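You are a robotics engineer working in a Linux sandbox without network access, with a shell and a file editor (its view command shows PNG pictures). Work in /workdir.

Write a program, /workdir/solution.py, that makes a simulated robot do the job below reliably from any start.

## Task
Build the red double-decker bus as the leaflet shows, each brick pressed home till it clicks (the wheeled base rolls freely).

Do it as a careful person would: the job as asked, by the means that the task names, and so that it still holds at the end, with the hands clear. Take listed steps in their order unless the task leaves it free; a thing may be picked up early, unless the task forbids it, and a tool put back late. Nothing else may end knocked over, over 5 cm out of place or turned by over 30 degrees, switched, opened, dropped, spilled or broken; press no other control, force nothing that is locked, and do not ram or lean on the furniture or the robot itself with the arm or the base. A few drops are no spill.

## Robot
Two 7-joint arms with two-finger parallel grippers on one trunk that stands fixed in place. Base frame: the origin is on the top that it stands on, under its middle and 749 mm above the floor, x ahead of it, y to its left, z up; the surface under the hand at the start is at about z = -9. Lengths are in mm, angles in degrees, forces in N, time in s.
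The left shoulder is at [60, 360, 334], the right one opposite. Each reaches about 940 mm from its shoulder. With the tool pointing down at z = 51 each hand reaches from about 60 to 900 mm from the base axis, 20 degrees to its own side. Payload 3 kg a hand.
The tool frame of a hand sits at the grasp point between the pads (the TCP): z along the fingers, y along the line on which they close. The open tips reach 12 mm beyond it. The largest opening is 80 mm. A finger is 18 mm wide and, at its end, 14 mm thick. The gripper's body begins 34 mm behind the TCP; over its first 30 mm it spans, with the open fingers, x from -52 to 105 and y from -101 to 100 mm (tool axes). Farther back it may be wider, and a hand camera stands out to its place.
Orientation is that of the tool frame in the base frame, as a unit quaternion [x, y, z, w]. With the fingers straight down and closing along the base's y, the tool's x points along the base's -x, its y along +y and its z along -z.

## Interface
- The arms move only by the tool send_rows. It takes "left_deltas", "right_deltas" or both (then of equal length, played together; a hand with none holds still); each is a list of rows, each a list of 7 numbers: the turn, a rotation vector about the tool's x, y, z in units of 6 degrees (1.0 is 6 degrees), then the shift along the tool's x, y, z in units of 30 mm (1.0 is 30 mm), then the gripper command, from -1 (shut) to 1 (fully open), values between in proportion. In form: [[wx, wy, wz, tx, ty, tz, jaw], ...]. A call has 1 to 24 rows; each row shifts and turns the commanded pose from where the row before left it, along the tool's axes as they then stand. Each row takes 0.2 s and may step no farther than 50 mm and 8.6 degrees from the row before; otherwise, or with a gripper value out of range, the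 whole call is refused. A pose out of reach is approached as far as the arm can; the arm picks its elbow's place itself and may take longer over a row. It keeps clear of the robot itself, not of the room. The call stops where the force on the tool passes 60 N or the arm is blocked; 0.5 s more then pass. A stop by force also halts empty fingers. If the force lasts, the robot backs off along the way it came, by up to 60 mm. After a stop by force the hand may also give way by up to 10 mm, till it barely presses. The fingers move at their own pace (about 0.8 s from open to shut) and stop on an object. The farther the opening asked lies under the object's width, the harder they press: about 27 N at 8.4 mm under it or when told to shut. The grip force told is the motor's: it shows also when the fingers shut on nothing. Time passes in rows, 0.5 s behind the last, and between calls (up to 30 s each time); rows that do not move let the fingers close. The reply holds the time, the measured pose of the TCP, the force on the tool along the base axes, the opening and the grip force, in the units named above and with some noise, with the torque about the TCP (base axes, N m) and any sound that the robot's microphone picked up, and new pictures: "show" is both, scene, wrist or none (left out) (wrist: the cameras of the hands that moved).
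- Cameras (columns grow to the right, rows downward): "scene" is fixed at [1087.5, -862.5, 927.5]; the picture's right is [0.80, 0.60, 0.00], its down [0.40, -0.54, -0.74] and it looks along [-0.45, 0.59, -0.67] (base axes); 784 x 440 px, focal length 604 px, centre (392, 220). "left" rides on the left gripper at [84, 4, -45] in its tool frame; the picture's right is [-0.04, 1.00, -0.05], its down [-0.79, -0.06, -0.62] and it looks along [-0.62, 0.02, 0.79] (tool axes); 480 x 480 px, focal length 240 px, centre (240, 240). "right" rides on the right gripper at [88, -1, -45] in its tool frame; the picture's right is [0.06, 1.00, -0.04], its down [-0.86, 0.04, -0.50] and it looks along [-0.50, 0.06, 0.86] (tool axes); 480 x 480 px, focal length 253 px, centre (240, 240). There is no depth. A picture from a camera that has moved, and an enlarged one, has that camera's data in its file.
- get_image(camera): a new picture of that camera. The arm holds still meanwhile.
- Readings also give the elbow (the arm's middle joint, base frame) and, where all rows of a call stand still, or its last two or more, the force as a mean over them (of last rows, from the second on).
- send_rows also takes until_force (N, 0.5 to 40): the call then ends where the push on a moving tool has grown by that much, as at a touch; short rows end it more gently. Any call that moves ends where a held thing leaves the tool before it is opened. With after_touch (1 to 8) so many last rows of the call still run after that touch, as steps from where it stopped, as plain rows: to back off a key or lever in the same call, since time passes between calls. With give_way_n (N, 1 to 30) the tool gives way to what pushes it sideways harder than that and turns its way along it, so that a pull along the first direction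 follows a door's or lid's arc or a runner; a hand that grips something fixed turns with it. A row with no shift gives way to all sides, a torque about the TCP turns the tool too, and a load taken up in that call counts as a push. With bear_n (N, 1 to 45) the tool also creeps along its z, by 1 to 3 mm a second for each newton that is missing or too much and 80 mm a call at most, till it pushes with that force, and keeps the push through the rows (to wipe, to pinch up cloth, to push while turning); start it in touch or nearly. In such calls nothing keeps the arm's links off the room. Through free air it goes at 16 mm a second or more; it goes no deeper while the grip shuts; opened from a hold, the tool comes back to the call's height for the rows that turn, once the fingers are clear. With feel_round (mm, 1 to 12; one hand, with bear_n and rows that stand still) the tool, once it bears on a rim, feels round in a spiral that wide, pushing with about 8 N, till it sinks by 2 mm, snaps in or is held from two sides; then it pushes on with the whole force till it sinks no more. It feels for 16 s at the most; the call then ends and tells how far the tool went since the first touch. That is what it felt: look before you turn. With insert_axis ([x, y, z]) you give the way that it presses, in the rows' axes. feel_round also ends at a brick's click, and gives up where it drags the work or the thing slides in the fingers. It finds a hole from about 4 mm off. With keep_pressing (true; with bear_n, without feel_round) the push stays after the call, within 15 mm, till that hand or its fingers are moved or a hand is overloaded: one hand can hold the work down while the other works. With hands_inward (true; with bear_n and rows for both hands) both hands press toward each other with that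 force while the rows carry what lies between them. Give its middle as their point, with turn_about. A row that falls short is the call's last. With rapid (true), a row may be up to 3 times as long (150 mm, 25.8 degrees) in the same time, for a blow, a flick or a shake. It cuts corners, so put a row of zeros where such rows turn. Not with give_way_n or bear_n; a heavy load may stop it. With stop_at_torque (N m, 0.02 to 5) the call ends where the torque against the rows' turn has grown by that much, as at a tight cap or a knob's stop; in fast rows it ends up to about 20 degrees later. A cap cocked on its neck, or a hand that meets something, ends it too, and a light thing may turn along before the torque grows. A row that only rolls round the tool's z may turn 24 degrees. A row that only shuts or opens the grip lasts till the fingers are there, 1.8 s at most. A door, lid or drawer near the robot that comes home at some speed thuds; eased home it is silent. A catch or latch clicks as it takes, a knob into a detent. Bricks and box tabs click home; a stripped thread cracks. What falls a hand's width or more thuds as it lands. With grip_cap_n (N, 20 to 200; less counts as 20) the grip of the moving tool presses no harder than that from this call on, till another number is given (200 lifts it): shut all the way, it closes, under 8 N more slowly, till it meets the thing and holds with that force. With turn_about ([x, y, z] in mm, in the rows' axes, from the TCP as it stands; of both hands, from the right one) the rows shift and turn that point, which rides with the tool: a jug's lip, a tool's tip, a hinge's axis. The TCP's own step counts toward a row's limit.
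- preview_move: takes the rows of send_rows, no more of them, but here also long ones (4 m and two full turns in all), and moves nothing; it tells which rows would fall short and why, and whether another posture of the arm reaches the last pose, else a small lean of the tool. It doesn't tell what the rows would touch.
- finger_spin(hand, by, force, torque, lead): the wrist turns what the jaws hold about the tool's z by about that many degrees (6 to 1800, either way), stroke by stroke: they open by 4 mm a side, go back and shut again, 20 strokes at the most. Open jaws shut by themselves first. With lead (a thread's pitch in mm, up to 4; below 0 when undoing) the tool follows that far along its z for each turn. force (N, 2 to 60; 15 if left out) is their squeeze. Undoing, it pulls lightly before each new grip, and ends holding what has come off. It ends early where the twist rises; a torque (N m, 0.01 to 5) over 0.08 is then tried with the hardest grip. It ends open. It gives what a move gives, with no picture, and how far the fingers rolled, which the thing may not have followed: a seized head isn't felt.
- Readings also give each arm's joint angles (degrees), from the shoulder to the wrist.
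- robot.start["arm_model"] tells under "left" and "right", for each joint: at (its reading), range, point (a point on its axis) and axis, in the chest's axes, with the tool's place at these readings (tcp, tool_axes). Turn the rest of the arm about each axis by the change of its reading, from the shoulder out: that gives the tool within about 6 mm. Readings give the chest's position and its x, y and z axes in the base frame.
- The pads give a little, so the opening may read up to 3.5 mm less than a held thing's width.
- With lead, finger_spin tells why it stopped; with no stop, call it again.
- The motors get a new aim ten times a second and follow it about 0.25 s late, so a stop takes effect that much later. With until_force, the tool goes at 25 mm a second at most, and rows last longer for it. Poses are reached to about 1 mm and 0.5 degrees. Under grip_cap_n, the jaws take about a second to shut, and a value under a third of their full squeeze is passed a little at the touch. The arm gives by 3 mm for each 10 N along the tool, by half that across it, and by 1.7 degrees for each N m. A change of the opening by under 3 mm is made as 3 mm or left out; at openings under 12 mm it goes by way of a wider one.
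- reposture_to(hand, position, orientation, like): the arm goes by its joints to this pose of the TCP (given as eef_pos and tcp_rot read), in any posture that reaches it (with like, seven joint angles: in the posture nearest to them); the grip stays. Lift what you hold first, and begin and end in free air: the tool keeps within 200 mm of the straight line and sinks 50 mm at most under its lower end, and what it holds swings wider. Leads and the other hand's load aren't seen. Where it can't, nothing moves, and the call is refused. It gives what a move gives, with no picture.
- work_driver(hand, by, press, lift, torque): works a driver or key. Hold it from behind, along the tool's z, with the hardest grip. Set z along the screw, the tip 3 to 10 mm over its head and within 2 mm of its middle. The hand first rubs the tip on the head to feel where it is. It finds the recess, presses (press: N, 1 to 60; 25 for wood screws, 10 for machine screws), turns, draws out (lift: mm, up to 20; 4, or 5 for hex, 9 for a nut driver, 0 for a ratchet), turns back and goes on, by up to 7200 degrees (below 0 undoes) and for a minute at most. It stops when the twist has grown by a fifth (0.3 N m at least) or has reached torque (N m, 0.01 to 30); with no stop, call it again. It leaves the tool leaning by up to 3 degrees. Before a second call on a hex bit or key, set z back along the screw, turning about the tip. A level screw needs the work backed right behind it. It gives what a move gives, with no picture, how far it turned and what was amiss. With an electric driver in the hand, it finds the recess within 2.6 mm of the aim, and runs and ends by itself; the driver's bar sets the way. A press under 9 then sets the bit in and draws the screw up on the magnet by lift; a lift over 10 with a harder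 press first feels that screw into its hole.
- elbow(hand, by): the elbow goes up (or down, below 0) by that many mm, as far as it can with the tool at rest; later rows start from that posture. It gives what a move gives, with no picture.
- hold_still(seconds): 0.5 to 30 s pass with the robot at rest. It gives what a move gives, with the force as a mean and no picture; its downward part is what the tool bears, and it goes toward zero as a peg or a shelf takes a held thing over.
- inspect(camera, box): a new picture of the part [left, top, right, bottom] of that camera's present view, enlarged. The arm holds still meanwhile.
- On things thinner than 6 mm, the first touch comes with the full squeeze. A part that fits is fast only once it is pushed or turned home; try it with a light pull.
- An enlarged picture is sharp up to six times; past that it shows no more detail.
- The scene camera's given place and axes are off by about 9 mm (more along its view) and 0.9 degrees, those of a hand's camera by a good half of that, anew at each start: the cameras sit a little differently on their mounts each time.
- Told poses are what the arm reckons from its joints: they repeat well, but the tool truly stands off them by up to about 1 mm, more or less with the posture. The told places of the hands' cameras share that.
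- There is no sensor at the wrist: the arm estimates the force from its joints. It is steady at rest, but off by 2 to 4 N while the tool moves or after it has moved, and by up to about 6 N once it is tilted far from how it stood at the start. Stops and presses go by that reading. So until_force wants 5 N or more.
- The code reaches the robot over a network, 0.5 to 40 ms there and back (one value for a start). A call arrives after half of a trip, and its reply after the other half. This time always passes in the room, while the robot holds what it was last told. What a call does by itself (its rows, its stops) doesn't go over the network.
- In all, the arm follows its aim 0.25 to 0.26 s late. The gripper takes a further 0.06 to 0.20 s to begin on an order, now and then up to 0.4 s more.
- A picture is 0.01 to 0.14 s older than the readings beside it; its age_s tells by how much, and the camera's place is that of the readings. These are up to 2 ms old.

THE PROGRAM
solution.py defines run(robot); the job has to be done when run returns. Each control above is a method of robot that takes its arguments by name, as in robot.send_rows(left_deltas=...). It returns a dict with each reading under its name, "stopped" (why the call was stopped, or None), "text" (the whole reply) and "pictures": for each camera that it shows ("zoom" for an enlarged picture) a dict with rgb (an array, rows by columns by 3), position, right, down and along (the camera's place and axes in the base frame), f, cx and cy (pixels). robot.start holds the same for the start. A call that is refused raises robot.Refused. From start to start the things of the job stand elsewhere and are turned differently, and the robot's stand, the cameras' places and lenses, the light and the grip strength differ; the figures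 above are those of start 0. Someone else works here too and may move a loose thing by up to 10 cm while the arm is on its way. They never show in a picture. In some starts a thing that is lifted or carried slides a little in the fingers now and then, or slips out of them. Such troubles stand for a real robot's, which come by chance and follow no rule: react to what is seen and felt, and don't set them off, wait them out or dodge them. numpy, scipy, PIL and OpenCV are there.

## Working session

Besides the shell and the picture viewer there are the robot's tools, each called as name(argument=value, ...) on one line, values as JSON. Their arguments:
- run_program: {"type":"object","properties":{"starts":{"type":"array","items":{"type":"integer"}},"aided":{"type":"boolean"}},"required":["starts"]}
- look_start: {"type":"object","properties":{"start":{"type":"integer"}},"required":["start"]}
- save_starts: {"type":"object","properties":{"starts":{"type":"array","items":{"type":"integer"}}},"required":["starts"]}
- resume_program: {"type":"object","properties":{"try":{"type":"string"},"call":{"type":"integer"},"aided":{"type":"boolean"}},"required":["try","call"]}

Start 0 reads:
time: 0.0
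left_eef_pos: [512.5, 91.3, 314.7]
left_tcp_rot: [-0.002, 1.0, 0.0, 0.0]
left_wrist_force: [0.0, 0.1, 0.0]
left_wrist_torque: [-0.02, 0.0, 0.0]
left_opening: 80.0
left_grasp_force: 0.1
left_joint angles: [-25.5, -4.6, 55.3, 124.3, 4.4, 58.5, 27.6]
left_elbow: [109.0, 308.1, 653.2]
right_eef_pos: [478.8, -361.9, 322.0]
right_tcp_rot: [0.0, 1.0, 0.0, 0.0]
right_wrist_force: [0.0, 0.0, 0.0]
right_wrist_torque: [0.0, 0.01, 0.0]
right_opening: 80.0
right_grasp_force: 0.2
right_joint angles: [-0.6, -21.7, 0.4, 143.0, 0.1, 58.7, -0.4]
right_elbow: [20.0, -359.0, 657.8]
chest position: [0.1, -0.2, 333.9]
chest axes: [[1.0, -0.0001, 0.0], [0.0001, 1.0, 0.0], [0.0, 0.0, 1.0]]
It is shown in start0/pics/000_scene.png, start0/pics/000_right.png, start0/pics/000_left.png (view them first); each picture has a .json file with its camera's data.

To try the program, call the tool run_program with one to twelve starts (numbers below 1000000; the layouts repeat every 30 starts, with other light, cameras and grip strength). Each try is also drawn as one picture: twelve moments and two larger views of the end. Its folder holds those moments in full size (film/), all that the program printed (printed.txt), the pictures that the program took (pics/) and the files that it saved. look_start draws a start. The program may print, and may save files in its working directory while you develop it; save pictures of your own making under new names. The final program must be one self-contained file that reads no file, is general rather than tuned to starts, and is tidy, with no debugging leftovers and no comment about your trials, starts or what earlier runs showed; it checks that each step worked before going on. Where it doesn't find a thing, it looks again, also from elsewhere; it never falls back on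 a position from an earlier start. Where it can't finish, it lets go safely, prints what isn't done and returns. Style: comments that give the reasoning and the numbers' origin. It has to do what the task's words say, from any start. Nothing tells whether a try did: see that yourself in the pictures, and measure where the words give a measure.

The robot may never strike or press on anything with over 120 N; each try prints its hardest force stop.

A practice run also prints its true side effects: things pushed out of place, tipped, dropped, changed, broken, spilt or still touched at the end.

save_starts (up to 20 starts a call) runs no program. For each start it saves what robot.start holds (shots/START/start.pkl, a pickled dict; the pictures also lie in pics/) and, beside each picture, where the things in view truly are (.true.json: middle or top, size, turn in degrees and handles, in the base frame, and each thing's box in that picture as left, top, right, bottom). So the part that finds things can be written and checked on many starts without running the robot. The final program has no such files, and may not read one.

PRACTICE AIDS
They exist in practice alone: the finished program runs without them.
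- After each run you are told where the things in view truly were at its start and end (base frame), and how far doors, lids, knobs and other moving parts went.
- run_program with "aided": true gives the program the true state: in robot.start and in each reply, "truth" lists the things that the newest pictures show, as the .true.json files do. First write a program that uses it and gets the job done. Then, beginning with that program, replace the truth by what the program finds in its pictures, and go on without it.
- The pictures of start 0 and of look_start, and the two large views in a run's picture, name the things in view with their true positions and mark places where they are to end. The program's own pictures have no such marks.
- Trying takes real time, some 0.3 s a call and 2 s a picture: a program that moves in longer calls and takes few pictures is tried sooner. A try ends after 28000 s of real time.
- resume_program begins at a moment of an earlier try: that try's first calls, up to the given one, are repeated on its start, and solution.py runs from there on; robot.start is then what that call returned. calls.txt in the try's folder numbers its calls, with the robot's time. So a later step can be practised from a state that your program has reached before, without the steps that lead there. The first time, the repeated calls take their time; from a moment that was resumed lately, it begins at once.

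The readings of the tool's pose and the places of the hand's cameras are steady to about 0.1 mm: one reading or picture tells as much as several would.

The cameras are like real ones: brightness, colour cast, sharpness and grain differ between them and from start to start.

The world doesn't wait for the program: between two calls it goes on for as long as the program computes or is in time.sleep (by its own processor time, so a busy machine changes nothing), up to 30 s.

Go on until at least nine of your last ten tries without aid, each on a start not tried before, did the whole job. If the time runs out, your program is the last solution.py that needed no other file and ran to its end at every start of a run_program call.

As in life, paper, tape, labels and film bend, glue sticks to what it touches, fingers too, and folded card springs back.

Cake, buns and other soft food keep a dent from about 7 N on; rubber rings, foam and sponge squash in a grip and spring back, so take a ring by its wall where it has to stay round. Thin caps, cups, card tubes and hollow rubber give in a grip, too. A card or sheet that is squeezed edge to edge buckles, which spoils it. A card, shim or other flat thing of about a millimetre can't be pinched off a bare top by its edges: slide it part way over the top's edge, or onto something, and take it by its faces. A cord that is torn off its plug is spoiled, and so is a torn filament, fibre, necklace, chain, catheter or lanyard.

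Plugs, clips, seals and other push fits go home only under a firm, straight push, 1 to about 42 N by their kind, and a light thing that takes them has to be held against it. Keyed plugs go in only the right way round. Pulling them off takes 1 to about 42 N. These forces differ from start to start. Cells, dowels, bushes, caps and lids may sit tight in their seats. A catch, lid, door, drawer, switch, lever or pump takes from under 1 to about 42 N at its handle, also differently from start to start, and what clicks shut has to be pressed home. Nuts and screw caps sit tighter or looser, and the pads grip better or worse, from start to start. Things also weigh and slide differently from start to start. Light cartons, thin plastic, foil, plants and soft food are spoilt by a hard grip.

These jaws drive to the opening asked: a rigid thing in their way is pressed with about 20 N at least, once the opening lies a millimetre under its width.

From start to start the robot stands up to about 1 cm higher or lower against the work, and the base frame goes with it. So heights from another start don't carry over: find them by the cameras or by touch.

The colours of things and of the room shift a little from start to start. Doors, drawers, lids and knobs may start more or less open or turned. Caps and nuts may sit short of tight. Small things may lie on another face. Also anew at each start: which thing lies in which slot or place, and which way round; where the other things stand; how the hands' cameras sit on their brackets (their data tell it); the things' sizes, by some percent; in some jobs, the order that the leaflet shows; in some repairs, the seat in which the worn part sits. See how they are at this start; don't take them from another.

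```bash
cd /workdir; ls -laR . | head -50; cat start0/pics/*.json; nproc; free -g
```

```text
.:
total 16
drwxr-xr-x  4 agent agent 4096 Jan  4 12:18 .
drwxr-xr-x 22 root  root  4096 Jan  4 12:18 ..
drwxr-xr-x  2 agent agent 4096 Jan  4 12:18 pics
drwxr-xr-x  3 agent agent 4096 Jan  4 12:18 start0

./pics:
total 8
drwxr-xr-x 2 agent agent 4096 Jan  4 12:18 .
drwxr-xr-x 4 agent agent 4096 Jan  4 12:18 ..

./start0:
total 12
drwxr-xr-x 3 agent agent 4096 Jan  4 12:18 .
drwxr-xr-x 4 agent agent 4096 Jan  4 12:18 ..
drwxr-xr-x 2 agent agent 4096 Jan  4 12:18 pics

./start0/pics:
total 1232
drwxr-xr-x 2 agent agent   4096 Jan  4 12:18 .
drwxr-xr-x 3 agent agent   4096 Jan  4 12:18 ..
-rw-r--r-- 1 agent agent    192 Jan  1  1970 000_left.json
-rw-r--r-- 1 agent agent 333290 Jan  1  1970 000_left.png
-rw-r--r-- 1 agent agent    192 Jan  1  1970 000_right.json
-rw-r--r-- 1 agent agent 331273 Jan  1  1970 000_right.png
-rw-r--r-- 1 agent agent    193 Jan  1  1970 000_scene.json
-rw-r--r-- 1 agent agent 573397 Jan  1  1970 000_scene.png
{"position": [428.6, 94.3, 359.3], "right": [0.033, 0.9981, 0.0537], "down": [0.7864, -0.0591, 0.6149], "along": [0.6169, 0.022, -0.7868], "f": 239.8, "cx": 240.0, "cy": 240.0, "age_s": 0.077}{"position": [389.9, -363.4, 367.1], "right": [-0.0598, 0.9976, 0.0358], "down": [0.863, 0.0336, 0.504], "along": [0.5015, 0.061, -0.863], "f": 252.6, "cx": 240.0, "cy": 240.0, "age_s": 0.075}{"position": [1087.5, -862.5, 927.5], "right": [0.8001, 0.5998, 0.0], "down": [0.402, -0.5362, -0.7423], "along": [-0.4452, 0.5939, -0.6701], "f": 604.4, "cx": 392.0, "cy": 220.0, "age_s": 0.1}2
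               total        used        free      shared  buff/cache   available
Mem:               3           0           3           0           0           3
Swap:              0           0           0
```

View /workdir/start0/pics/000_scene.png

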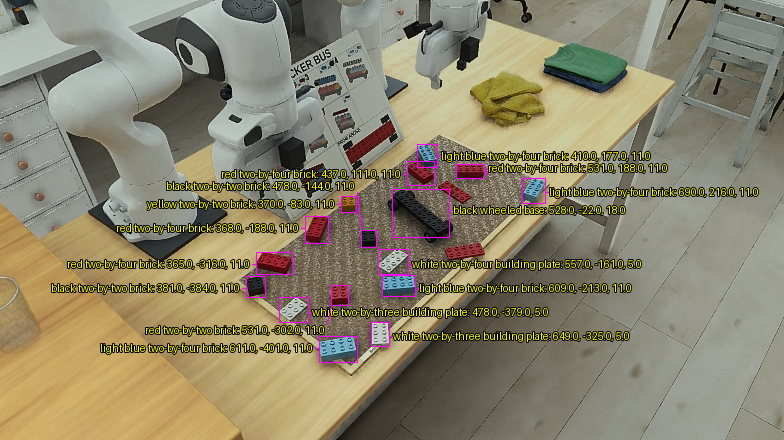

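View /workdir/start0/pics/000_right.png

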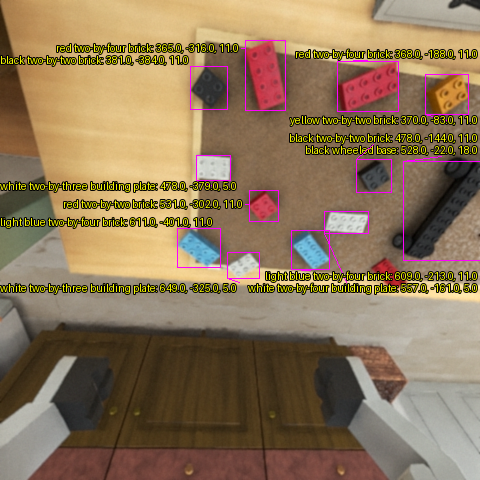

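View /workdir/start0/pics/000_left.png

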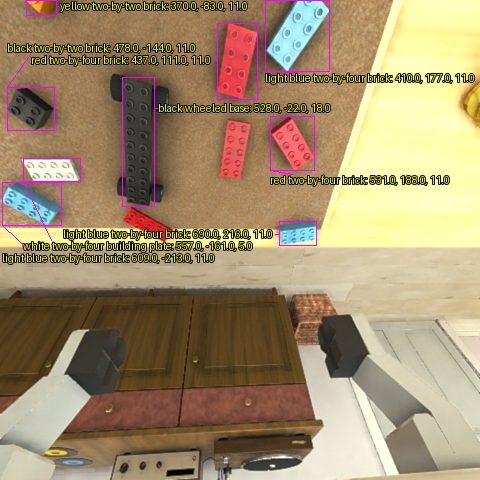

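save_starts(starts=[0,1,2,3,4,5,6,7,8,9,10,11,12,13,14,15,16,17,18,19])

```text
shots/0: start.pkl, pics/000_scene.true.json, pics/000_right.true.json, pics/000_left.true.json
shots/1: start.pkl, pics/000_scene.true.json, pics/000_right.true.json, pics/000_left.true.json
shots/2: start.pkl, pics/000_scene.true.json, pics/000_right.true.json, pics/000_left.true.json
shots/3: start.pkl, pics/000_scene.true.json, pics/000_right.true.json, pics/000_left.true.json
shots/4: start.pkl, pics/000_scene.true.json, pics/000_right.true.json, pics/000_left.true.json
shots/5: start.pkl, pics/000_scene.true.json, pics/000_right.true.json, pics/000_left.true.json
shots/6: start.pkl, pics/000_scene.true.json, pics/000_right.true.json, pics/000_left.true.json
shots/7: start.pkl, pics/000_scene.true.json, pics/000_right.true.json, pics/000_left.true.json
shots/8: start.pkl, pics/000_scene.true.json, pics/000_right.true.json, pics/000_left.true.json
shots/9: start.pkl, pics/000_scene.true.json, pics/000_right.true.json, pics/000_left.true.json
shots/10: start.pkl, pics/000_scene.true.json, pics/000_right.true.json, pics/000_left.true.json
shots/11: start.pkl, pics/000_scene.true.json, pics/000_right.true.json, pics/000_left.true.json
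shots/12: start.pkl, pics/000_scene.true.json, pics/000_right.true.json, pics/000_left.true.json
shots/13: start.pkl, pics/000_scene.true.json, pics/000_right.true.json, pics/000_left.true.json
shots/14: start.pkl, pics/000_scene.true.json, pics/000_right.true.json, pics/000_left.true.json
shots/15: start.pkl, pics/000_scene.true.json, pics/000_right.true.json, pics/000_left.true.json
shots/16: start.pkl, pics/000_scene.true.json, pics/000_right.true.json, pics/000_left.true.json
shots/17: start.pkl, pics/000_scene.true.json, pics/000_right.true.json, pics/000_left.true.json
shots/18: start.pkl, pics/000_scene.true.json, pics/000_right.true.json, pics/000_left.true.json
shots/19: start.pkl, pics/000_scene.true.json, pics/000_right.true.json, pics/000_left.true.json
```

look_start(start=1)

```text
time: 0.0
left_eef_pos: [535.1, 285.2, 282.5]
left_tcp_rot: [0.001, 1.0, 0.0, 0.001]
left_wrist_force: [0.0, 0.1, 0.0]
left_wrist_torque: [-0.02, 0.0, -0.01]
left_opening: 80.0
left_grasp_force: 0.1
left_joint angles: [6.9, -7.9, 2.1, 135.5, 0.3, 52.4, 8.7]
left_elbow: [97.0, 352.9, 658.2]
right_eef_pos: [619.0, -168.5, 267.8]
right_tcp_rot: [0.0, 1.0, 0.0, 0.0]
right_wrist_force: [-0.1, 0.2, 0.1]
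right_wrist_torque: [-0.03, -0.02, 0.01]
right_opening: 80.0
right_grasp_force: 0.1
right_joint angles: [14.3, 11.1, 4.9, 114.0, -1.1, 54.9, 19.7]
right_elbow: [194.8, -317.9, 628.0]
chest position: [-0.1, -0.1, 334.1]
chest axes: [[1.0, 0.0, 0.0], [0.0, 1.0, 0.0], [0.0, 0.0, 1.0]]
pictures: runs/002_start1/pics/000_scene.png, runs/002_start1/pics/000_right.png, runs/002_start1/pics/000_left.png
```

```bash
cd /workdir; cat shots/0/pics/000_scene.true.json; echo; python3 -c "
import pickle
d=pickle.load(open('shots/0/start.pkl','rb'))
for k,v in d.items():
    if k!='pictures': print(k,v)
print({k:(v if k!='rgb' else v.shape) for k,v in d['pictures']['scene'].items()})
"; python3 -c "import cv2,scipy,numpy,sys;print(cv2.__version__,scipy.__version__,numpy.__version__,sys.version)"; pip list 2>/dev/null
```

```text
{"time_s": 0.0, "things": [{"name": "black wheeled base", "centre": [528.0, -22.0, 18.0], "size": [160.0, 58.0, 36.0], "yaw": 165.0, "tilt": 0, "foot_top_z": [0.0, 36.0], "box": [392, 189, 449, 237]}, {"name": "red two-by-four brick", "centre": [531.0, 188.0, 11.0], "size": [64.0, 32.0, 23.0], "yaw": -144.0, "tilt": 0, "foot_top_z": [0.0, 23.0], "box": [456, 164, 484, 178]}, {"name": "red two-by-four brick", "centre": [368.0, -188.0, 11.0], "size": [64.0, 32.0, 23.0], "yaw": -65.0, "tilt": 0, "foot_top_z": [0.0, 23.0], "box": [305, 216, 328, 243]}, {"name": "yellow two-by-two brick", "centre": [370.0, -83.0, 11.0], "size": [32.0, 32.0, 23.0], "yaw": 42.0, "tilt": 0, "foot_top_z": [0.0, 23.0], "box": [341, 196, 356, 212]}, {"name": "black two-by-two brick", "centre": [381.0, -384.0, 11.0], "size": [32.0, 32.0, 23.0], "yaw": -126.0, "tilt": 0, "foot_top_z": [0.0, 23.0], "box": [246, 276, 265, 297]}, {"name": "light blue two-by-four brick", "centre": [410.0, 177.0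, 11.0], "size": [64.0, 32.0, 23.0], "yaw": -37.0, "tilt": 0, "foot_top_z": [0.0, 23.0], "box": [417, 144, 437, 167]}, {"name": "light blue two-by-four brick", "centre": [690.0, 216.0, 11.0], "size": [64.0, 32.0, 23.0], "yaw": 97.0, "tilt": 0, "foot_top_z": [0.0, 23.0], "box": [522, 178, 545, 203]}, {"name": "white two-by-three building plate", "centre": [478.0, -379.0, 5.0], "size": [48.0, 32.0, 11.0], "yaw": -92.0, "tilt": 0, "foot_top_z": [0.0, 10.0], "box": [279, 297, 308, 322]}, {"name": "white two-by-four building plate", "centre": [557.0, -161.0, 5.0], "size": [64.0, 32.0, 11.0], "yaw": -92.0, "tilt": 0, "foot_top_z": [0.0, 10.0], "box": [378, 249, 408, 274]}, {"name": "white two-by-three building plate", "centre": [649.0, -325.0, 5.0], "size": [48.0, 32.0, 11.0], "yaw": -51.0, "tilt": 0, "foot_top_z": [0.0, 10.0], "box": [371, 322, 389, 346]}, {"name": "red two-by-four brick", "centre": [365.0, -316.0, 11.0], "size": [64.0, 32.0, 23.0], "yaw": 21.0, "tilt": 0, "foot_top_z": [0.0, 23.0], "box": [256, 252, 292, 274]}, {"name": "red two-by-four brick", "centre": [437.0, 111.0, 11.0], "size": [64.0, 32.0, 23.0], "yaw": -15.0, "tilt": 0, "foot_top_z": [0.0, 23.0], "box": [407, 161, 434, 185]}, {"name": "black two-by-two brick", "centre": [478.0, -144.0, 11.0], "size": [32.0, 32.0, 23.0], "yaw": 42.0, "tilt": 0, "foot_top_z": [0.0, 23.0], "box": [361, 230, 376, 247]}, {"name": "light blue two-by-four brick", "centre": [609.0, -213.0, 11.0], "size": [64.0, 32.0, 23.0], "yaw": 43.0, "tilt": 0, "foot_top_z": [0.0, 23.0], "box": [382, 275, 415, 296]}, {"name": "red two-by-two brick", "centre": [531.0, -302.0, 11.0], "size": [32.0, 32.0, 23.0], "yaw": 132.0, "tilt": 0, "foot_top_z": [0.0, 23.0], "box": [331, 285, 348, 305]}, {"name": "light blue two-by-four brick", "centre":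 [611.0, -401.0, 11.0], "size": [64.0, 32.0, 23.0], "yaw": -131.0, "tilt": 0, "foot_top_z": [0.0, 23.0], "box": [319, 336, 357, 362]}]}
stopped None
text time: 0.0
left_eef_pos: [512.5, 91.3, 314.7]
left_tcp_rot: [-0.002, 1.0, 0.0, 0.0]
left_wrist_force: [0.0, 0.1, 0.0]
left_wrist_torque: [-0.02, 0.0, 0.0]
left_opening: 80.0
left_grasp_force: 0.1
left_joint angles: [-25.5, -4.6, 55.3, 124.3, 4.4, 58.5, 27.6]
left_elbow: [109.0, 308.1, 653.2]
right_eef_pos: [478.8, -361.9, 322.0]
right_tcp_rot: [0.0, 1.0, 0.0, 0.0]
right_wrist_force: [0.0, 0.0, 0.0]
right_wrist_torque: [0.0, 0.01, 0.0]
right_opening: 80.0
right_grasp_force: 0.2
right_joint angles: [-0.6, -21.7, 0.4, 143.0, 0.1, 58.7, -0.4]
right_elbow: [20.0, -359.0, 657.8]
chest position: [0.1, -0.2, 333.9]
chest axes: [[1.0, -0.0001, 0.0], [0.0001, 1.0, 0.0], [0.0, 0.0, 1.0]]
time 0.0
left_eef_pos [512.5, 91.3, 314.7]
left_tcp_rot [-0.002, 1.0, 0.0, 0.0]
left_wrist_force [0.0, 0.1, 0.0]
left_wrist_torque [-0.02, 0.0, 0.0]
left_opening 80.0
left_grasp_force 0.1
left_joint angles [-25.5, -4.6, 55.3, 124.3, 4.4, 58.5, 27.6]
left_elbow [109.0, 308.1, 653.2]
right_eef_pos [478.8, -361.9, 322.0]
right_tcp_rot [0.0, 1.0, 0.0, 0.0]
right_wrist_force [0.0, 0.0, 0.0]
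right_wrist_torque [0.0, 0.01, 0.0]
right_opening 80.0
right_grasp_force 0.2
right_joint angles [-0.6, -21.7, 0.4, 143.0, 0.1, 58.7, -0.4]
right_elbow [20.0, -359.0, 657.8]
chest position [0.1, -0.2, 333.9]
chest axes [[1.0, -0.0001, 0.0], [0.0001, 1.0, 0.0], [0.0, 0.0, 1.0]]
arm_model {'left': {'at': [-25.47, -4.56, 55.31, 124.25, 4.39, 58.46, 27.64], 'range': [[-164.0, 164.0], [-99.0, 99.0], [-164.0, 164.0], [6.0, 174.0], [-164.0, 164.0], [-33.0, 179.0], [-209.0, 119.0]], 'point': [[60.0, 360.0, 0.0], [60.0, 360.0, 0.0], [37.3, 349.2, 315.0], [108.7, 308.1, 318.8], [434.4, 131.8, 187.8], [434.4, 131.8, 187.8], [512.4, 91.3, 80.7]], 'axis': [[0.0, 0.0, -1.0], [-0.43, 0.9028, 0.0], [0.0718, 0.0342, -0.9968], [0.4952, 0.8663, 0.0654], [-0.7561, 0.3926, 0.5236], [0.4609, 0.8874, 0.0001], [0.0004, -0.0004, 1.0]], 'slides': [False, False, False, False, False, False, False], 'tcp': [512.4, 91.4, -19.3], 'tool_axes': [[-1.0, -0.0033, 0.0004], [-0.0033, 1.0, 0.0004], [-0.0004, 0.0004, -1.0]]}, 'right': {'at': [-0.63, -21.68, 0.38, 142.99, 0.11, 58.67, -0.36], 'range': [[-164.0, 164.0], [-99.0, 99.0], [-164.0, 164.0], [6.0, 174.0], [-164.0, 164.0], [-33.0, 179.0], [-209.0, 119.0]], 'point': [[60.0, -360.0, 0.0], [60.0, -360.0, 0.0], [-56.7, -358.7, 293.7], [19.9, -359.0, 324.2], [390.9, -361.1, 195.1], [390.9, -361.1, 195.1], [478.9, -361.7, 88.1]], 'axis': [[0.0, 0.0, 1.0], [0.011, 0.9999, 0.0], [-0.3694, 0.0041, 0.9293], [0.0048, 1.0, -0.0025], [0.8544, -0.0054, -0.5196], [0.0058, 1.0, -0.0008], [0.0005, -0.0008, -1.0]], 'slides': [False, False, False, False, False, False, False], 'tcp': [479.0, -361.8, -11.9], 'tool_axes': [[-1.0, -0.0006, -0.0005], [-0.0006, 1.0, -0.0008], [0.0005, -0.0008, -1.0]]}}
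{'position': array([1087.5, -862.5,  927.5]), 'right': array([0.8001, 0.5998, 0.    ]), 'down': array([ 0.402 , -0.5362, -0.7423]), 'along': array([-0.4452,  0.5939, -0.6701]), 'f': 604.4, 'cx': 392.0, 'cy': 220.0, 'age_s': 0.1, 'rgb': (440, 784, 3)}
4.12.0 1.16.1 2.3.5 3.13.15 (main, Aug  5 2026, 12:25:43) [GCC 15.3.0]
```

save_starts(starts=[20,21,22,23,24,25,26,27,28,29])

```text
shots/20: start.pkl, pics/000_scene.true.json, pics/000_right.true.json, pics/000_left.true.json
shots/21: start.pkl, pics/000_scene.true.json, pics/000_right.true.json, pics/000_left.true.json
shots/22: start.pkl, pics/000_scene.true.json, pics/000_right.true.json, pics/000_left.true.json
shots/23: start.pkl, pics/000_scene.true.json, pics/000_right.true.json, pics/000_left.true.json
shots/24: start.pkl, pics/000_scene.true.json, pics/000_right.true.json, pics/000_left.true.json
shots/25: start.pkl, pics/000_scene.true.json, pics/000_right.true.json, pics/000_left.true.json
shots/26: start.pkl, pics/000_scene.true.json, pics/000_right.true.json, pics/000_left.true.json
shots/27: start.pkl, pics/000_scene.true.json, pics/000_right.true.json, pics/000_left.true.json
shots/28: start.pkl, pics/000_scene.true.json, pics/000_right.true.json, pics/000_left.true.json
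shots/29: start.pkl, pics/000_scene.true.json, pics/000_right.true.json, pics/000_left.true.json
```

View /workdir/runs/002_start1/pics/000_scene.png

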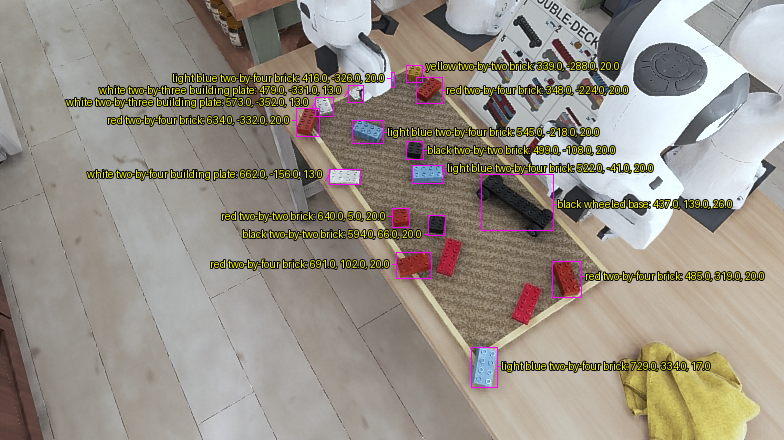

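```bash
cd /workdir; mkdir -p dev; cat > dev/mont.py <<'E'
import pickle,cv2,numpy as np,json
for g in range(5):
    ims=[]
    for s in range(g*6,g*6+6):
        d=pickle.load(open(f'shots/{s}/start.pkl','rb'))
        im=d['pictures']['scene']['rgb'][:,:,::-1].copy()
        cv2.putText(im,str(s),(10,30),0,1,(0,255,0),2)
        ims.append(im)
    cv2.imwrite(f'dev/m{g}.png',np.vstack([np.hstack(ims[i:i+2]) for i in (0,2,4)]))
from collections import Counter
for s in range(30):
    T={}
    for c in ('scene','left','right'):
        for t in json.load(open(f'shots/{s}/pics/000_{c}.true.json'))['things']:
            T[(t['name'],tuple(t['centre']))]=t
    d=pickle.load(open(f'shots/{s}/start.pkl','rb'))
    b=[t for t in T.values() if 'base' in t['name']]
    print(s,len(T),d['pictures']['scene']['position'],d['pictures']['scene']['f'],[(x['centre'],x['size'],x['yaw'],x['foot_top_z']) for x in b])
    if s<4: print(Counter(k[0] for k in T))
E
python3 dev/mont.py
```

```text
0 16 [1087.5 -862.5  927.5] 604.4 [([528.0, -22.0, 18.0], [160.0, 58.0, 36.0], 165.0, [0.0, 36.0])]
Counter({'red two-by-four brick': 4, 'light blue two-by-four brick': 4, 'black two-by-two brick': 2, 'white two-by-three building plate': 2, 'black wheeled base': 1, 'yellow two-by-two brick': 1, 'white two-by-four building plate': 1, 'red two-by-two brick': 1})
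1 16 [1005.2  391.9  921.9] 509.0 [([437.0, 139.0, 26.0], [160.0, 58.0, 36.0], -83.0, [8.0, 44.0])]
Counter({'red two-by-four brick': 4, 'light blue two-by-four brick': 4, 'black two-by-two brick': 2, 'white two-by-three building plate': 2, 'black wheeled base': 1, 'yellow two-by-two brick': 1, 'white two-by-four building plate': 1, 'red two-by-two brick': 1})
2 16 [1241.1 -828.5  882.1] 604.4 [([577.0, 343.0, 15.0], [160.0, 58.0, 36.0], 172.0, [-8.0, 39.0])]
Counter({'red two-by-four brick': 4, 'light blue two-by-four brick': 4, 'black two-by-two brick': 2, 'white two-by-three building plate': 2, 'black wheeled base': 1, 'yellow two-by-two brick': 1, 'white two-by-four building plate': 1, 'red two-by-two brick': 1})
3 16 [1111.2  265.5  785.2] 509.7 [([385.0, 33.0, 21.0], [160.0, 58.0, 36.0], 108.0, [3.0, 39.0])]
Counter({'red two-by-four brick': 4, 'light blue two-by-four brick': 4, 'black two-by-two brick': 2, 'white two-by-three building plate': 2, 'black wheeled base': 1, 'yellow two-by-two brick': 1, 'white two-by-four building plate': 1, 'red two-by-two brick': 1})
4 16 [1040.6  393.2  874.1] 418.2 [([641.0, -18.0, 27.0], [160.0, 58.0, 36.0], -178.0, [9.0, 45.0])]
5 16 [1403.2 -291.5 1042.4] 604.4 [([422.0, 154.0, 24.0], [160.0, 58.0, 36.0], 112.0, [6.0, 42.0])]
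6 16 [1127.3  778.2 1008.3] 604.4 [([469.0, 210.0, 24.0], [160.0, 58.0, 36.0], 82.0, [6.0, 42.0])]
7 16 [868.4 585.4 736.3] 444.3 [([469.0, -17.0, 24.0], [160.0, 58.0, 36.0], 169.0, [6.0, 42.0])]
8 16 [1304.8  682.6 1406.9] 604.4 [([472.0, 137.0, 21.0], [160.0, 58.0, 36.0], 94.0, [3.0, 39.0])]
9 16 [1411.   968.3 1249.6] 604.4 [([662.0, 31.0, 18.0], [160.0, 58.0, 36.0], 170.0, [-1.0, 36.0])]
10 16 [795.6 765.6 610. ] 526.5 [([466.0, 54.0, 19.0], [160.0, 58.0, 36.0], 2.0, [1.0, 37.0])]
11 16 [594.  662.7 814.2] 432.7 [([412.0, 208.0, 23.0], [160.0, 58.0, 36.0], 82.0, [5.0, 41.0])]
12 16 [1153.6 -805.5  812.9] 604.4 [([430.0, 163.0, 23.0], [160.0, 58.0, 36.0], 101.0, [5.0, 41.0])]
13 16 [ 627.6 -744.   717.3] 518.7 [([439.0, 158.0, 21.0], [160.0, 58.0, 36.0], 108.0, [3.0, 39.0])]
14 16 [ 798.8   15.6 1051.7] 604.4 [([330.0, 51.0, 25.0], [160.0, 58.0, 36.0], -101.0, [7.0, 43.0])]
15 16 [899.7 629.1 697.9] 529.0 [([421.0, 28.0, 20.0], [160.0, 58.0, 36.0], -153.0, [2.0, 38.0])]
16 16 [ 908.  -660.4  784.2] 590.9 [([486.0, 42.0, 20.0], [160.0, 58.0, 36.0], -113.0, [2.0, 38.0])]
17 16 [863.9 333.3 859.1] 473.0 [([442.0, -170.0, 23.0], [160.0, 58.0, 36.0], -57.0, [5.0, 41.0])]
18 16 [ 935.    36.7 1001.8] 507.9 [([577.0, 73.0, 24.0], [160.0, 58.0, 36.0], 101.0, [6.0, 42.0])]
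19 16 [1208.2  508.7  669. ] 545.5 [([394.0, 181.0, 24.0], [160.0, 58.0, 36.0], 108.0, [6.0, 42.0])]
20 16 [ 895.6 -698.5  701.1] 557.2 [([535.0, 79.0, 25.0], [160.0, 58.0, 36.0], -9.0, [7.0, 43.0])]
21 16 [1379.8  421.2  973.5] 604.4 [([421.0, -21.0, 26.0], [160.0, 58.0, 36.0], -88.0, [8.0, 44.0])]
22 16 [1009.3 -644.2  721.8] 604.4 [([523.0, 299.0, 20.0], [160.0, 58.0, 36.0], -69.0, [2.0, 38.0])]
23 16 [921.5 771.8 995.2] 604.4 [([475.0, 74.0, 22.0], [160.0, 58.0, 36.0], -86.0, [4.0, 40.0])]
24 16 [ 476.3 -780.9  674.7] 591.9 [([426.0, 170.0, 23.0], [160.0, 58.0, 36.0], -105.0, [5.0, 41.0])]
25 16 [1092.8 -353.5  888. ] 551.3 [([478.0, 28.0, 25.0], [160.0, 58.0, 36.0], 104.0, [7.0, 43.0])]
26 16 [1382.6  673.7  908.6] 604.4 [([414.0, 270.0, 26.0], [160.0, 58.0, 36.0], -90.0, [8.0, 44.0])]
27 16 [952.3 712.9 611.6] 582.5 [([378.0, 186.0, 27.0], [160.0, 58.0, 36.0], 94.0, [9.0, 45.0])]
28 16 [1335.8 -601.8 1022.9] 604.4 [([488.0, -55.0, 23.0], [160.0, 58.0, 36.0], 112.0, [5.0, 41.0])]
29 16 [1055.6 -500.7  880.2] 466.8 [([401.0, -215.0, 21.0], [160.0, 58.0, 36.0], 106.0, [3.0, 39.0])]
```

View /workdir/dev/m0.png

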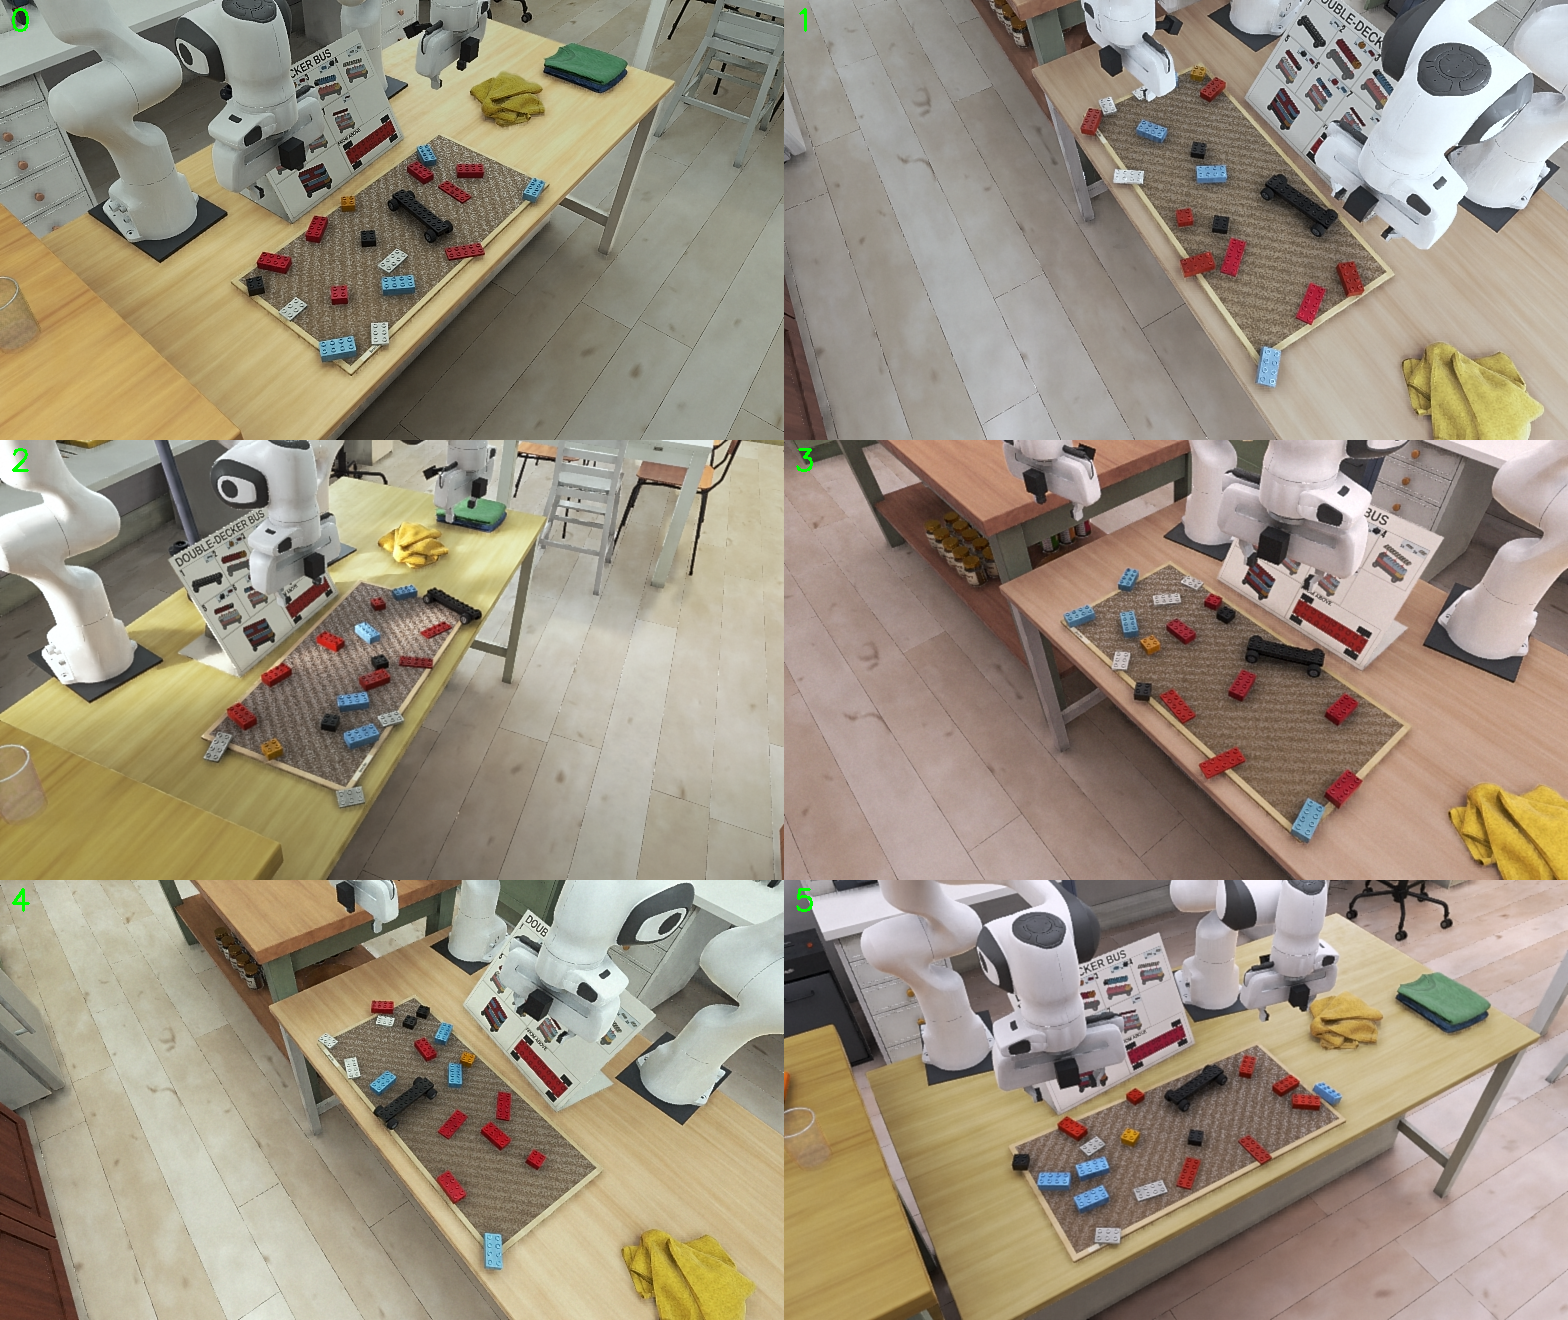

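View /workdir/dev/m1.png

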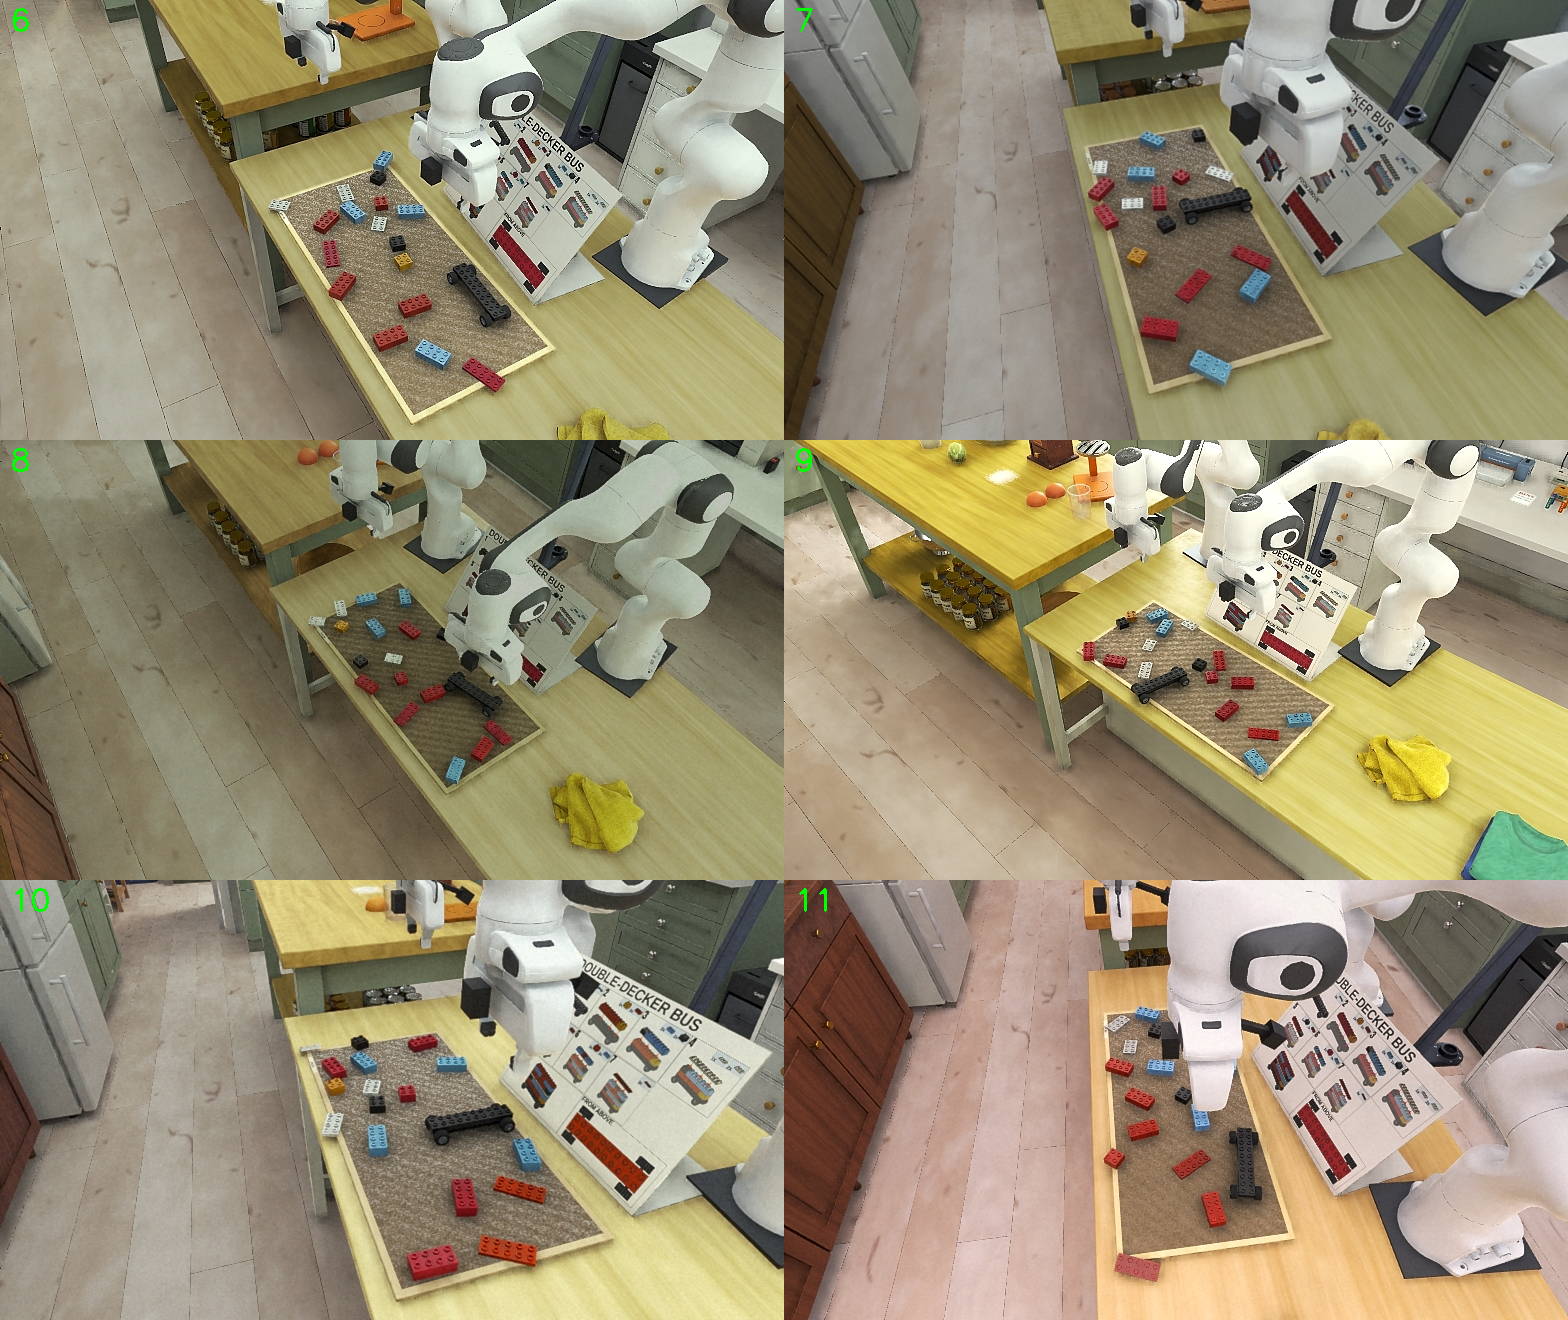

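View /workdir/dev/m2.png

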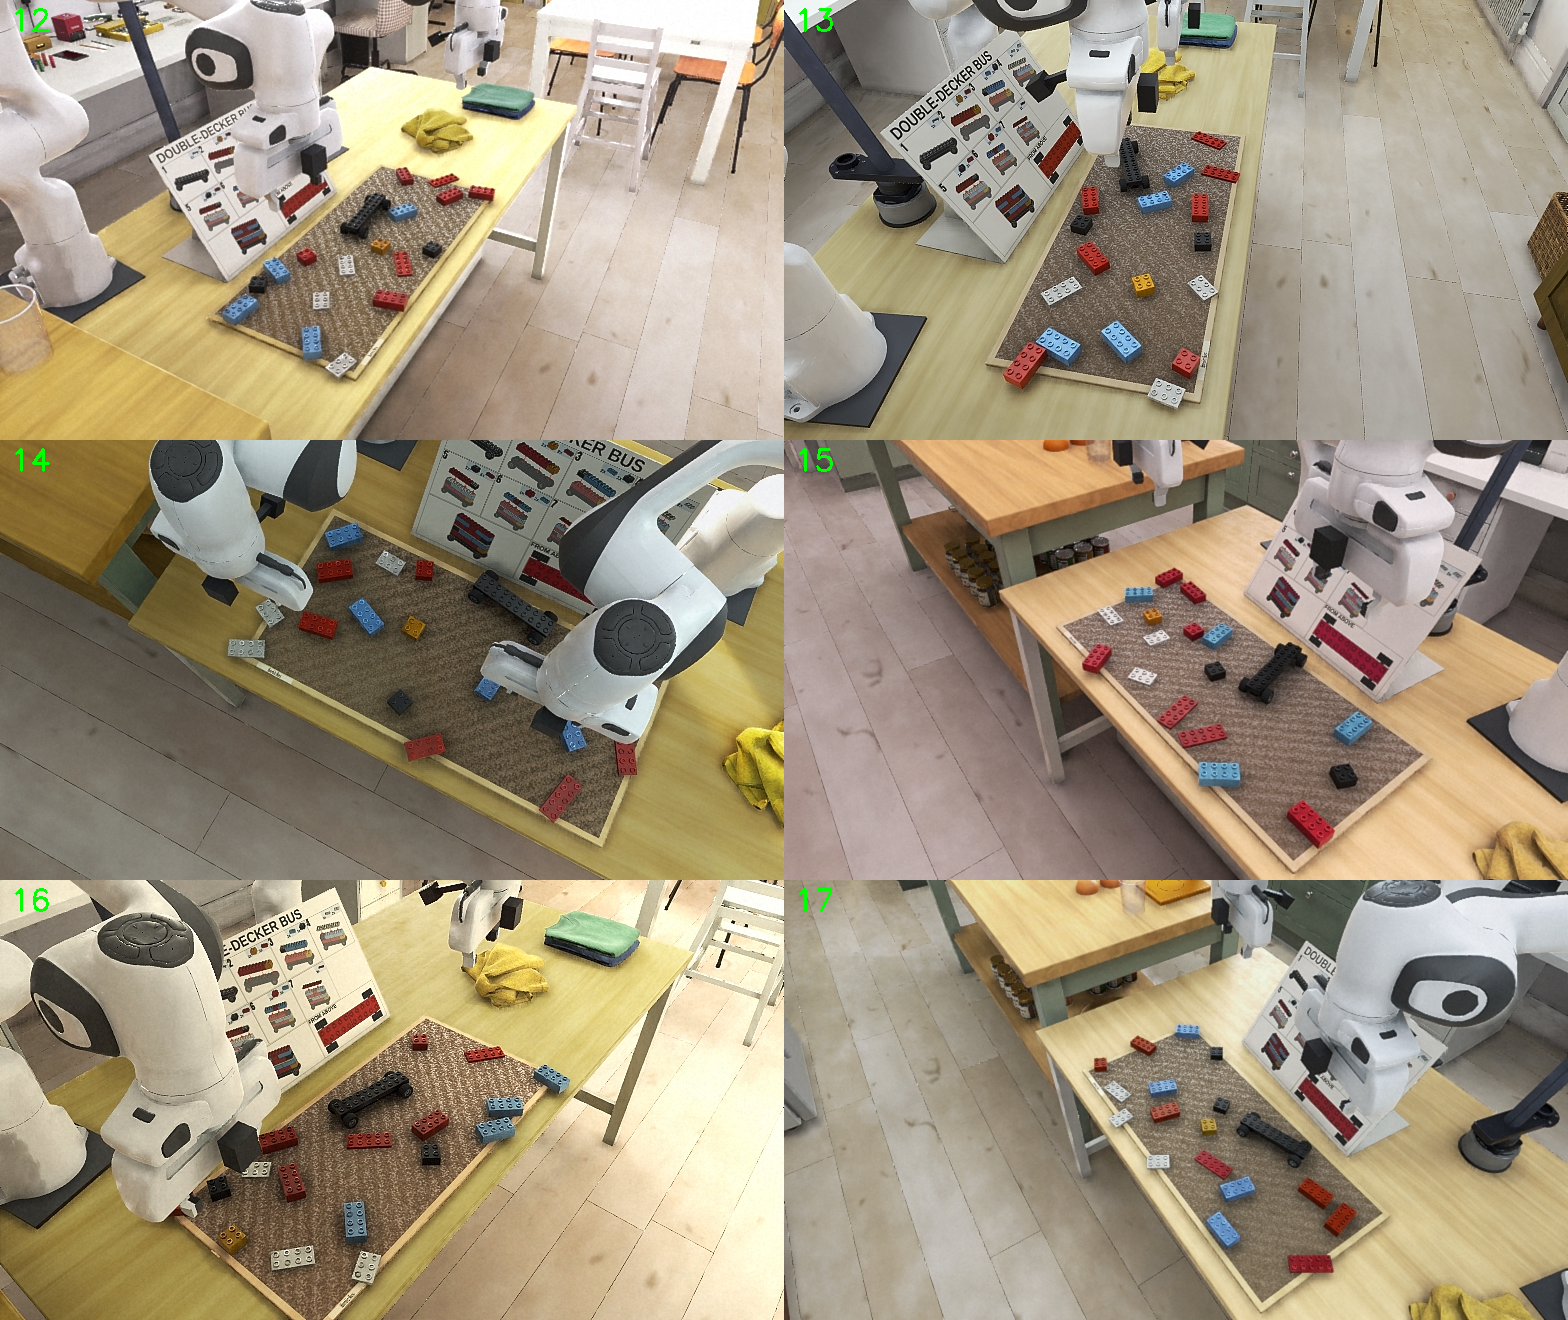

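```bash
cd /workdir; cat > dev/tr.py <<'E'
import json,numpy as np
from collections import Counter
A=[]
for s in range(30):
    T={}
    for c in ('scene','left','right'):
        for t in json.load(open(f'shots/{s}/pics/000_{c}.true.json'))['things']:
            T[(t['name'],tuple(t['centre']))]=t
    C=np.array([t['centre'] for t in T.values()])
    print(s,C.min(0),C.max(0),[(t['name'][:18],t['tilt'],t['foot_top_z']) for t in T.values() if t['tilt']>1], Counter(t['foot_top_z'][0] for t in T.values()))
    A+=[(t['name'],tuple(t['size'])) for t in T.values()]
print(Counter(A))
E
python3 dev/tr.py
```

```text
0 [ 365. -401.    5.] [690. 216.  18.] [] Counter({0.0: 16})
1 [ 339. -352.   13.] [729. 334.  26.] [('light blue two-by-', 12, [-1.0, 35.0])] Counter({8.0: 15, -1.0: 1})
2 [ 417. -370.    2.] [773. 343.  15.] [('black wheeled base', 9, [-8.0, 39.0]), ('white two-by-three', 18, [-8.0, 12.0]), ('white two-by-four ', 12, [-8.0, 17.0])] Counter({1.0: 13, -8.0: 3})
3 [ 287. -408.    8.] [690. 257.  21.] [] Counter({3.0: 16})
4 [ 396. -312.   14.] [739. 356.  27.] [] Counter({9.0: 16})
5 [ 395. -286.   11.] [736. 445.  24.] [('light blue two-by-', 22, [-3.0, 31.0])] Counter({6.0: 15, -3.0: 1})
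6 [ 364. -299.   12.] [693. 272.  24.] [] Counter({6.0: 15, 5.0: 1})
7 [ 372. -311.   12.] [715. 312.  24.] [] Counter({6.0: 16})
8 [ 340. -388.    8.] [684. 268.  21.] [] Counter({3.0: 16})
9 [ 418. -266.    5.] [732. 391.  18.] [] Counter({-1.0: 16})
10 [ 401. -333.    5.] [719. 333.  19.] [('white two-by-three', 28, [-8.0, 18.0])] Counter({1.0: 15, -8.0: 1})
11 [ 400. -298.    7.] [684. 400.  23.] [('red two-by-five bu', 13, [-4.0, 19.0])] Counter({5.0: 15, -4.0: 1})
12 [ 392. -235.   10.] [664. 417.  23.] [] Counter({5.0: 16})
13 [ 357. -368.    8.] [618. 158.  21.] [] Counter({3.0: 16})
14 [ 330. -341.   12.] [631. 283.  25.] [] Counter({7.0: 16})
15 [ 372. -367.    7.] [718. 327.  20.] [] Counter({2.0: 16})
16 [ 326. -326.    7.] [769. 265.  20.] [] Counter({2.0: 16})
17 [ 403. -570.   11.] [750.  44.  23.] [] Counter({5.0: 16})
18 [ 337. -305.   11.] [705. 327.  24.] [('light blue two-by-', 21, [-3.0, 30.0])] Counter({6.0: 15, -3.0: 1})
19 [ 394. -366.    8.] [700. 227.  24.] [('white two-by-four ', 15, [-3.0, 20.0]), ('light blue two-by-', 19, [-3.0, 29.0])] Counter({6.0: 14, -3.0: 2})
20 [ 319. -318.   12.] [734. 320.  25.] [] Counter({7.0: 16})
21 [ 399. -429.   13.] [691. 253.  26.] [('light blue two-by-', 11, [-1.0, 34.0])] Counter({8.0: 15, -1.0: 1})
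22 [ 367. -313.    4.] [731. 380.  20.] [] Counter({2.0: 15, -7.0: 1})
23 [ 336. -396.    9.] [734. 302.  22.] [('red two-by-four br', 18, [-5.0, 27.0])] Counter({4.0: 15, -5.0: 1})
24 [ 306. -357.   10.] [723. 339.  23.] [('red two-by-four br', 16, [-4.0, 31.0])] Counter({5.0: 15, -4.0: 1})
25 [ 394. -380.   12.] [757. 257.  25.] [] Counter({7.0: 16})
26 [ 342. -331.   14.] [729. 270.  26.] [] Counter({8.0: 16})
27 [ 378. -291.   14.] [695. 341.  27.] [] Counter({9.0: 16})
28 [ 409. -388.   10.] [680. 249.  23.] [] Counter({5.0: 16})
29 [ 401. -617.    5.] [769. 104.  21.] [('white two-by-three', 12, [-6.0, 16.0])] Counter({3.0: 15, -6.0: 1})
Counter({('red two-by-four brick', (64.0, 32.0, 23.0)): 120, ('light blue two-by-four brick', (64.0, 32.0, 23.0)): 120, ('black two-by-two brick', (32.0, 32.0, 23.0)): 60, ('white two-by-three building plate', (48.0, 32.0, 11.0)): 59, ('black wheeled base', (160.0, 58.0, 36.0)): 30, ('yellow two-by-two brick', (32.0, 32.0, 23.0)): 30, ('white two-by-four building plate', (64.0, 32.0, 11.0)): 30, ('red two-by-two brick', (32.0, 32.0, 23.0)): 30, ('red two-by-five building plate', (80.0, 32.0, 11.0)): 1})
```

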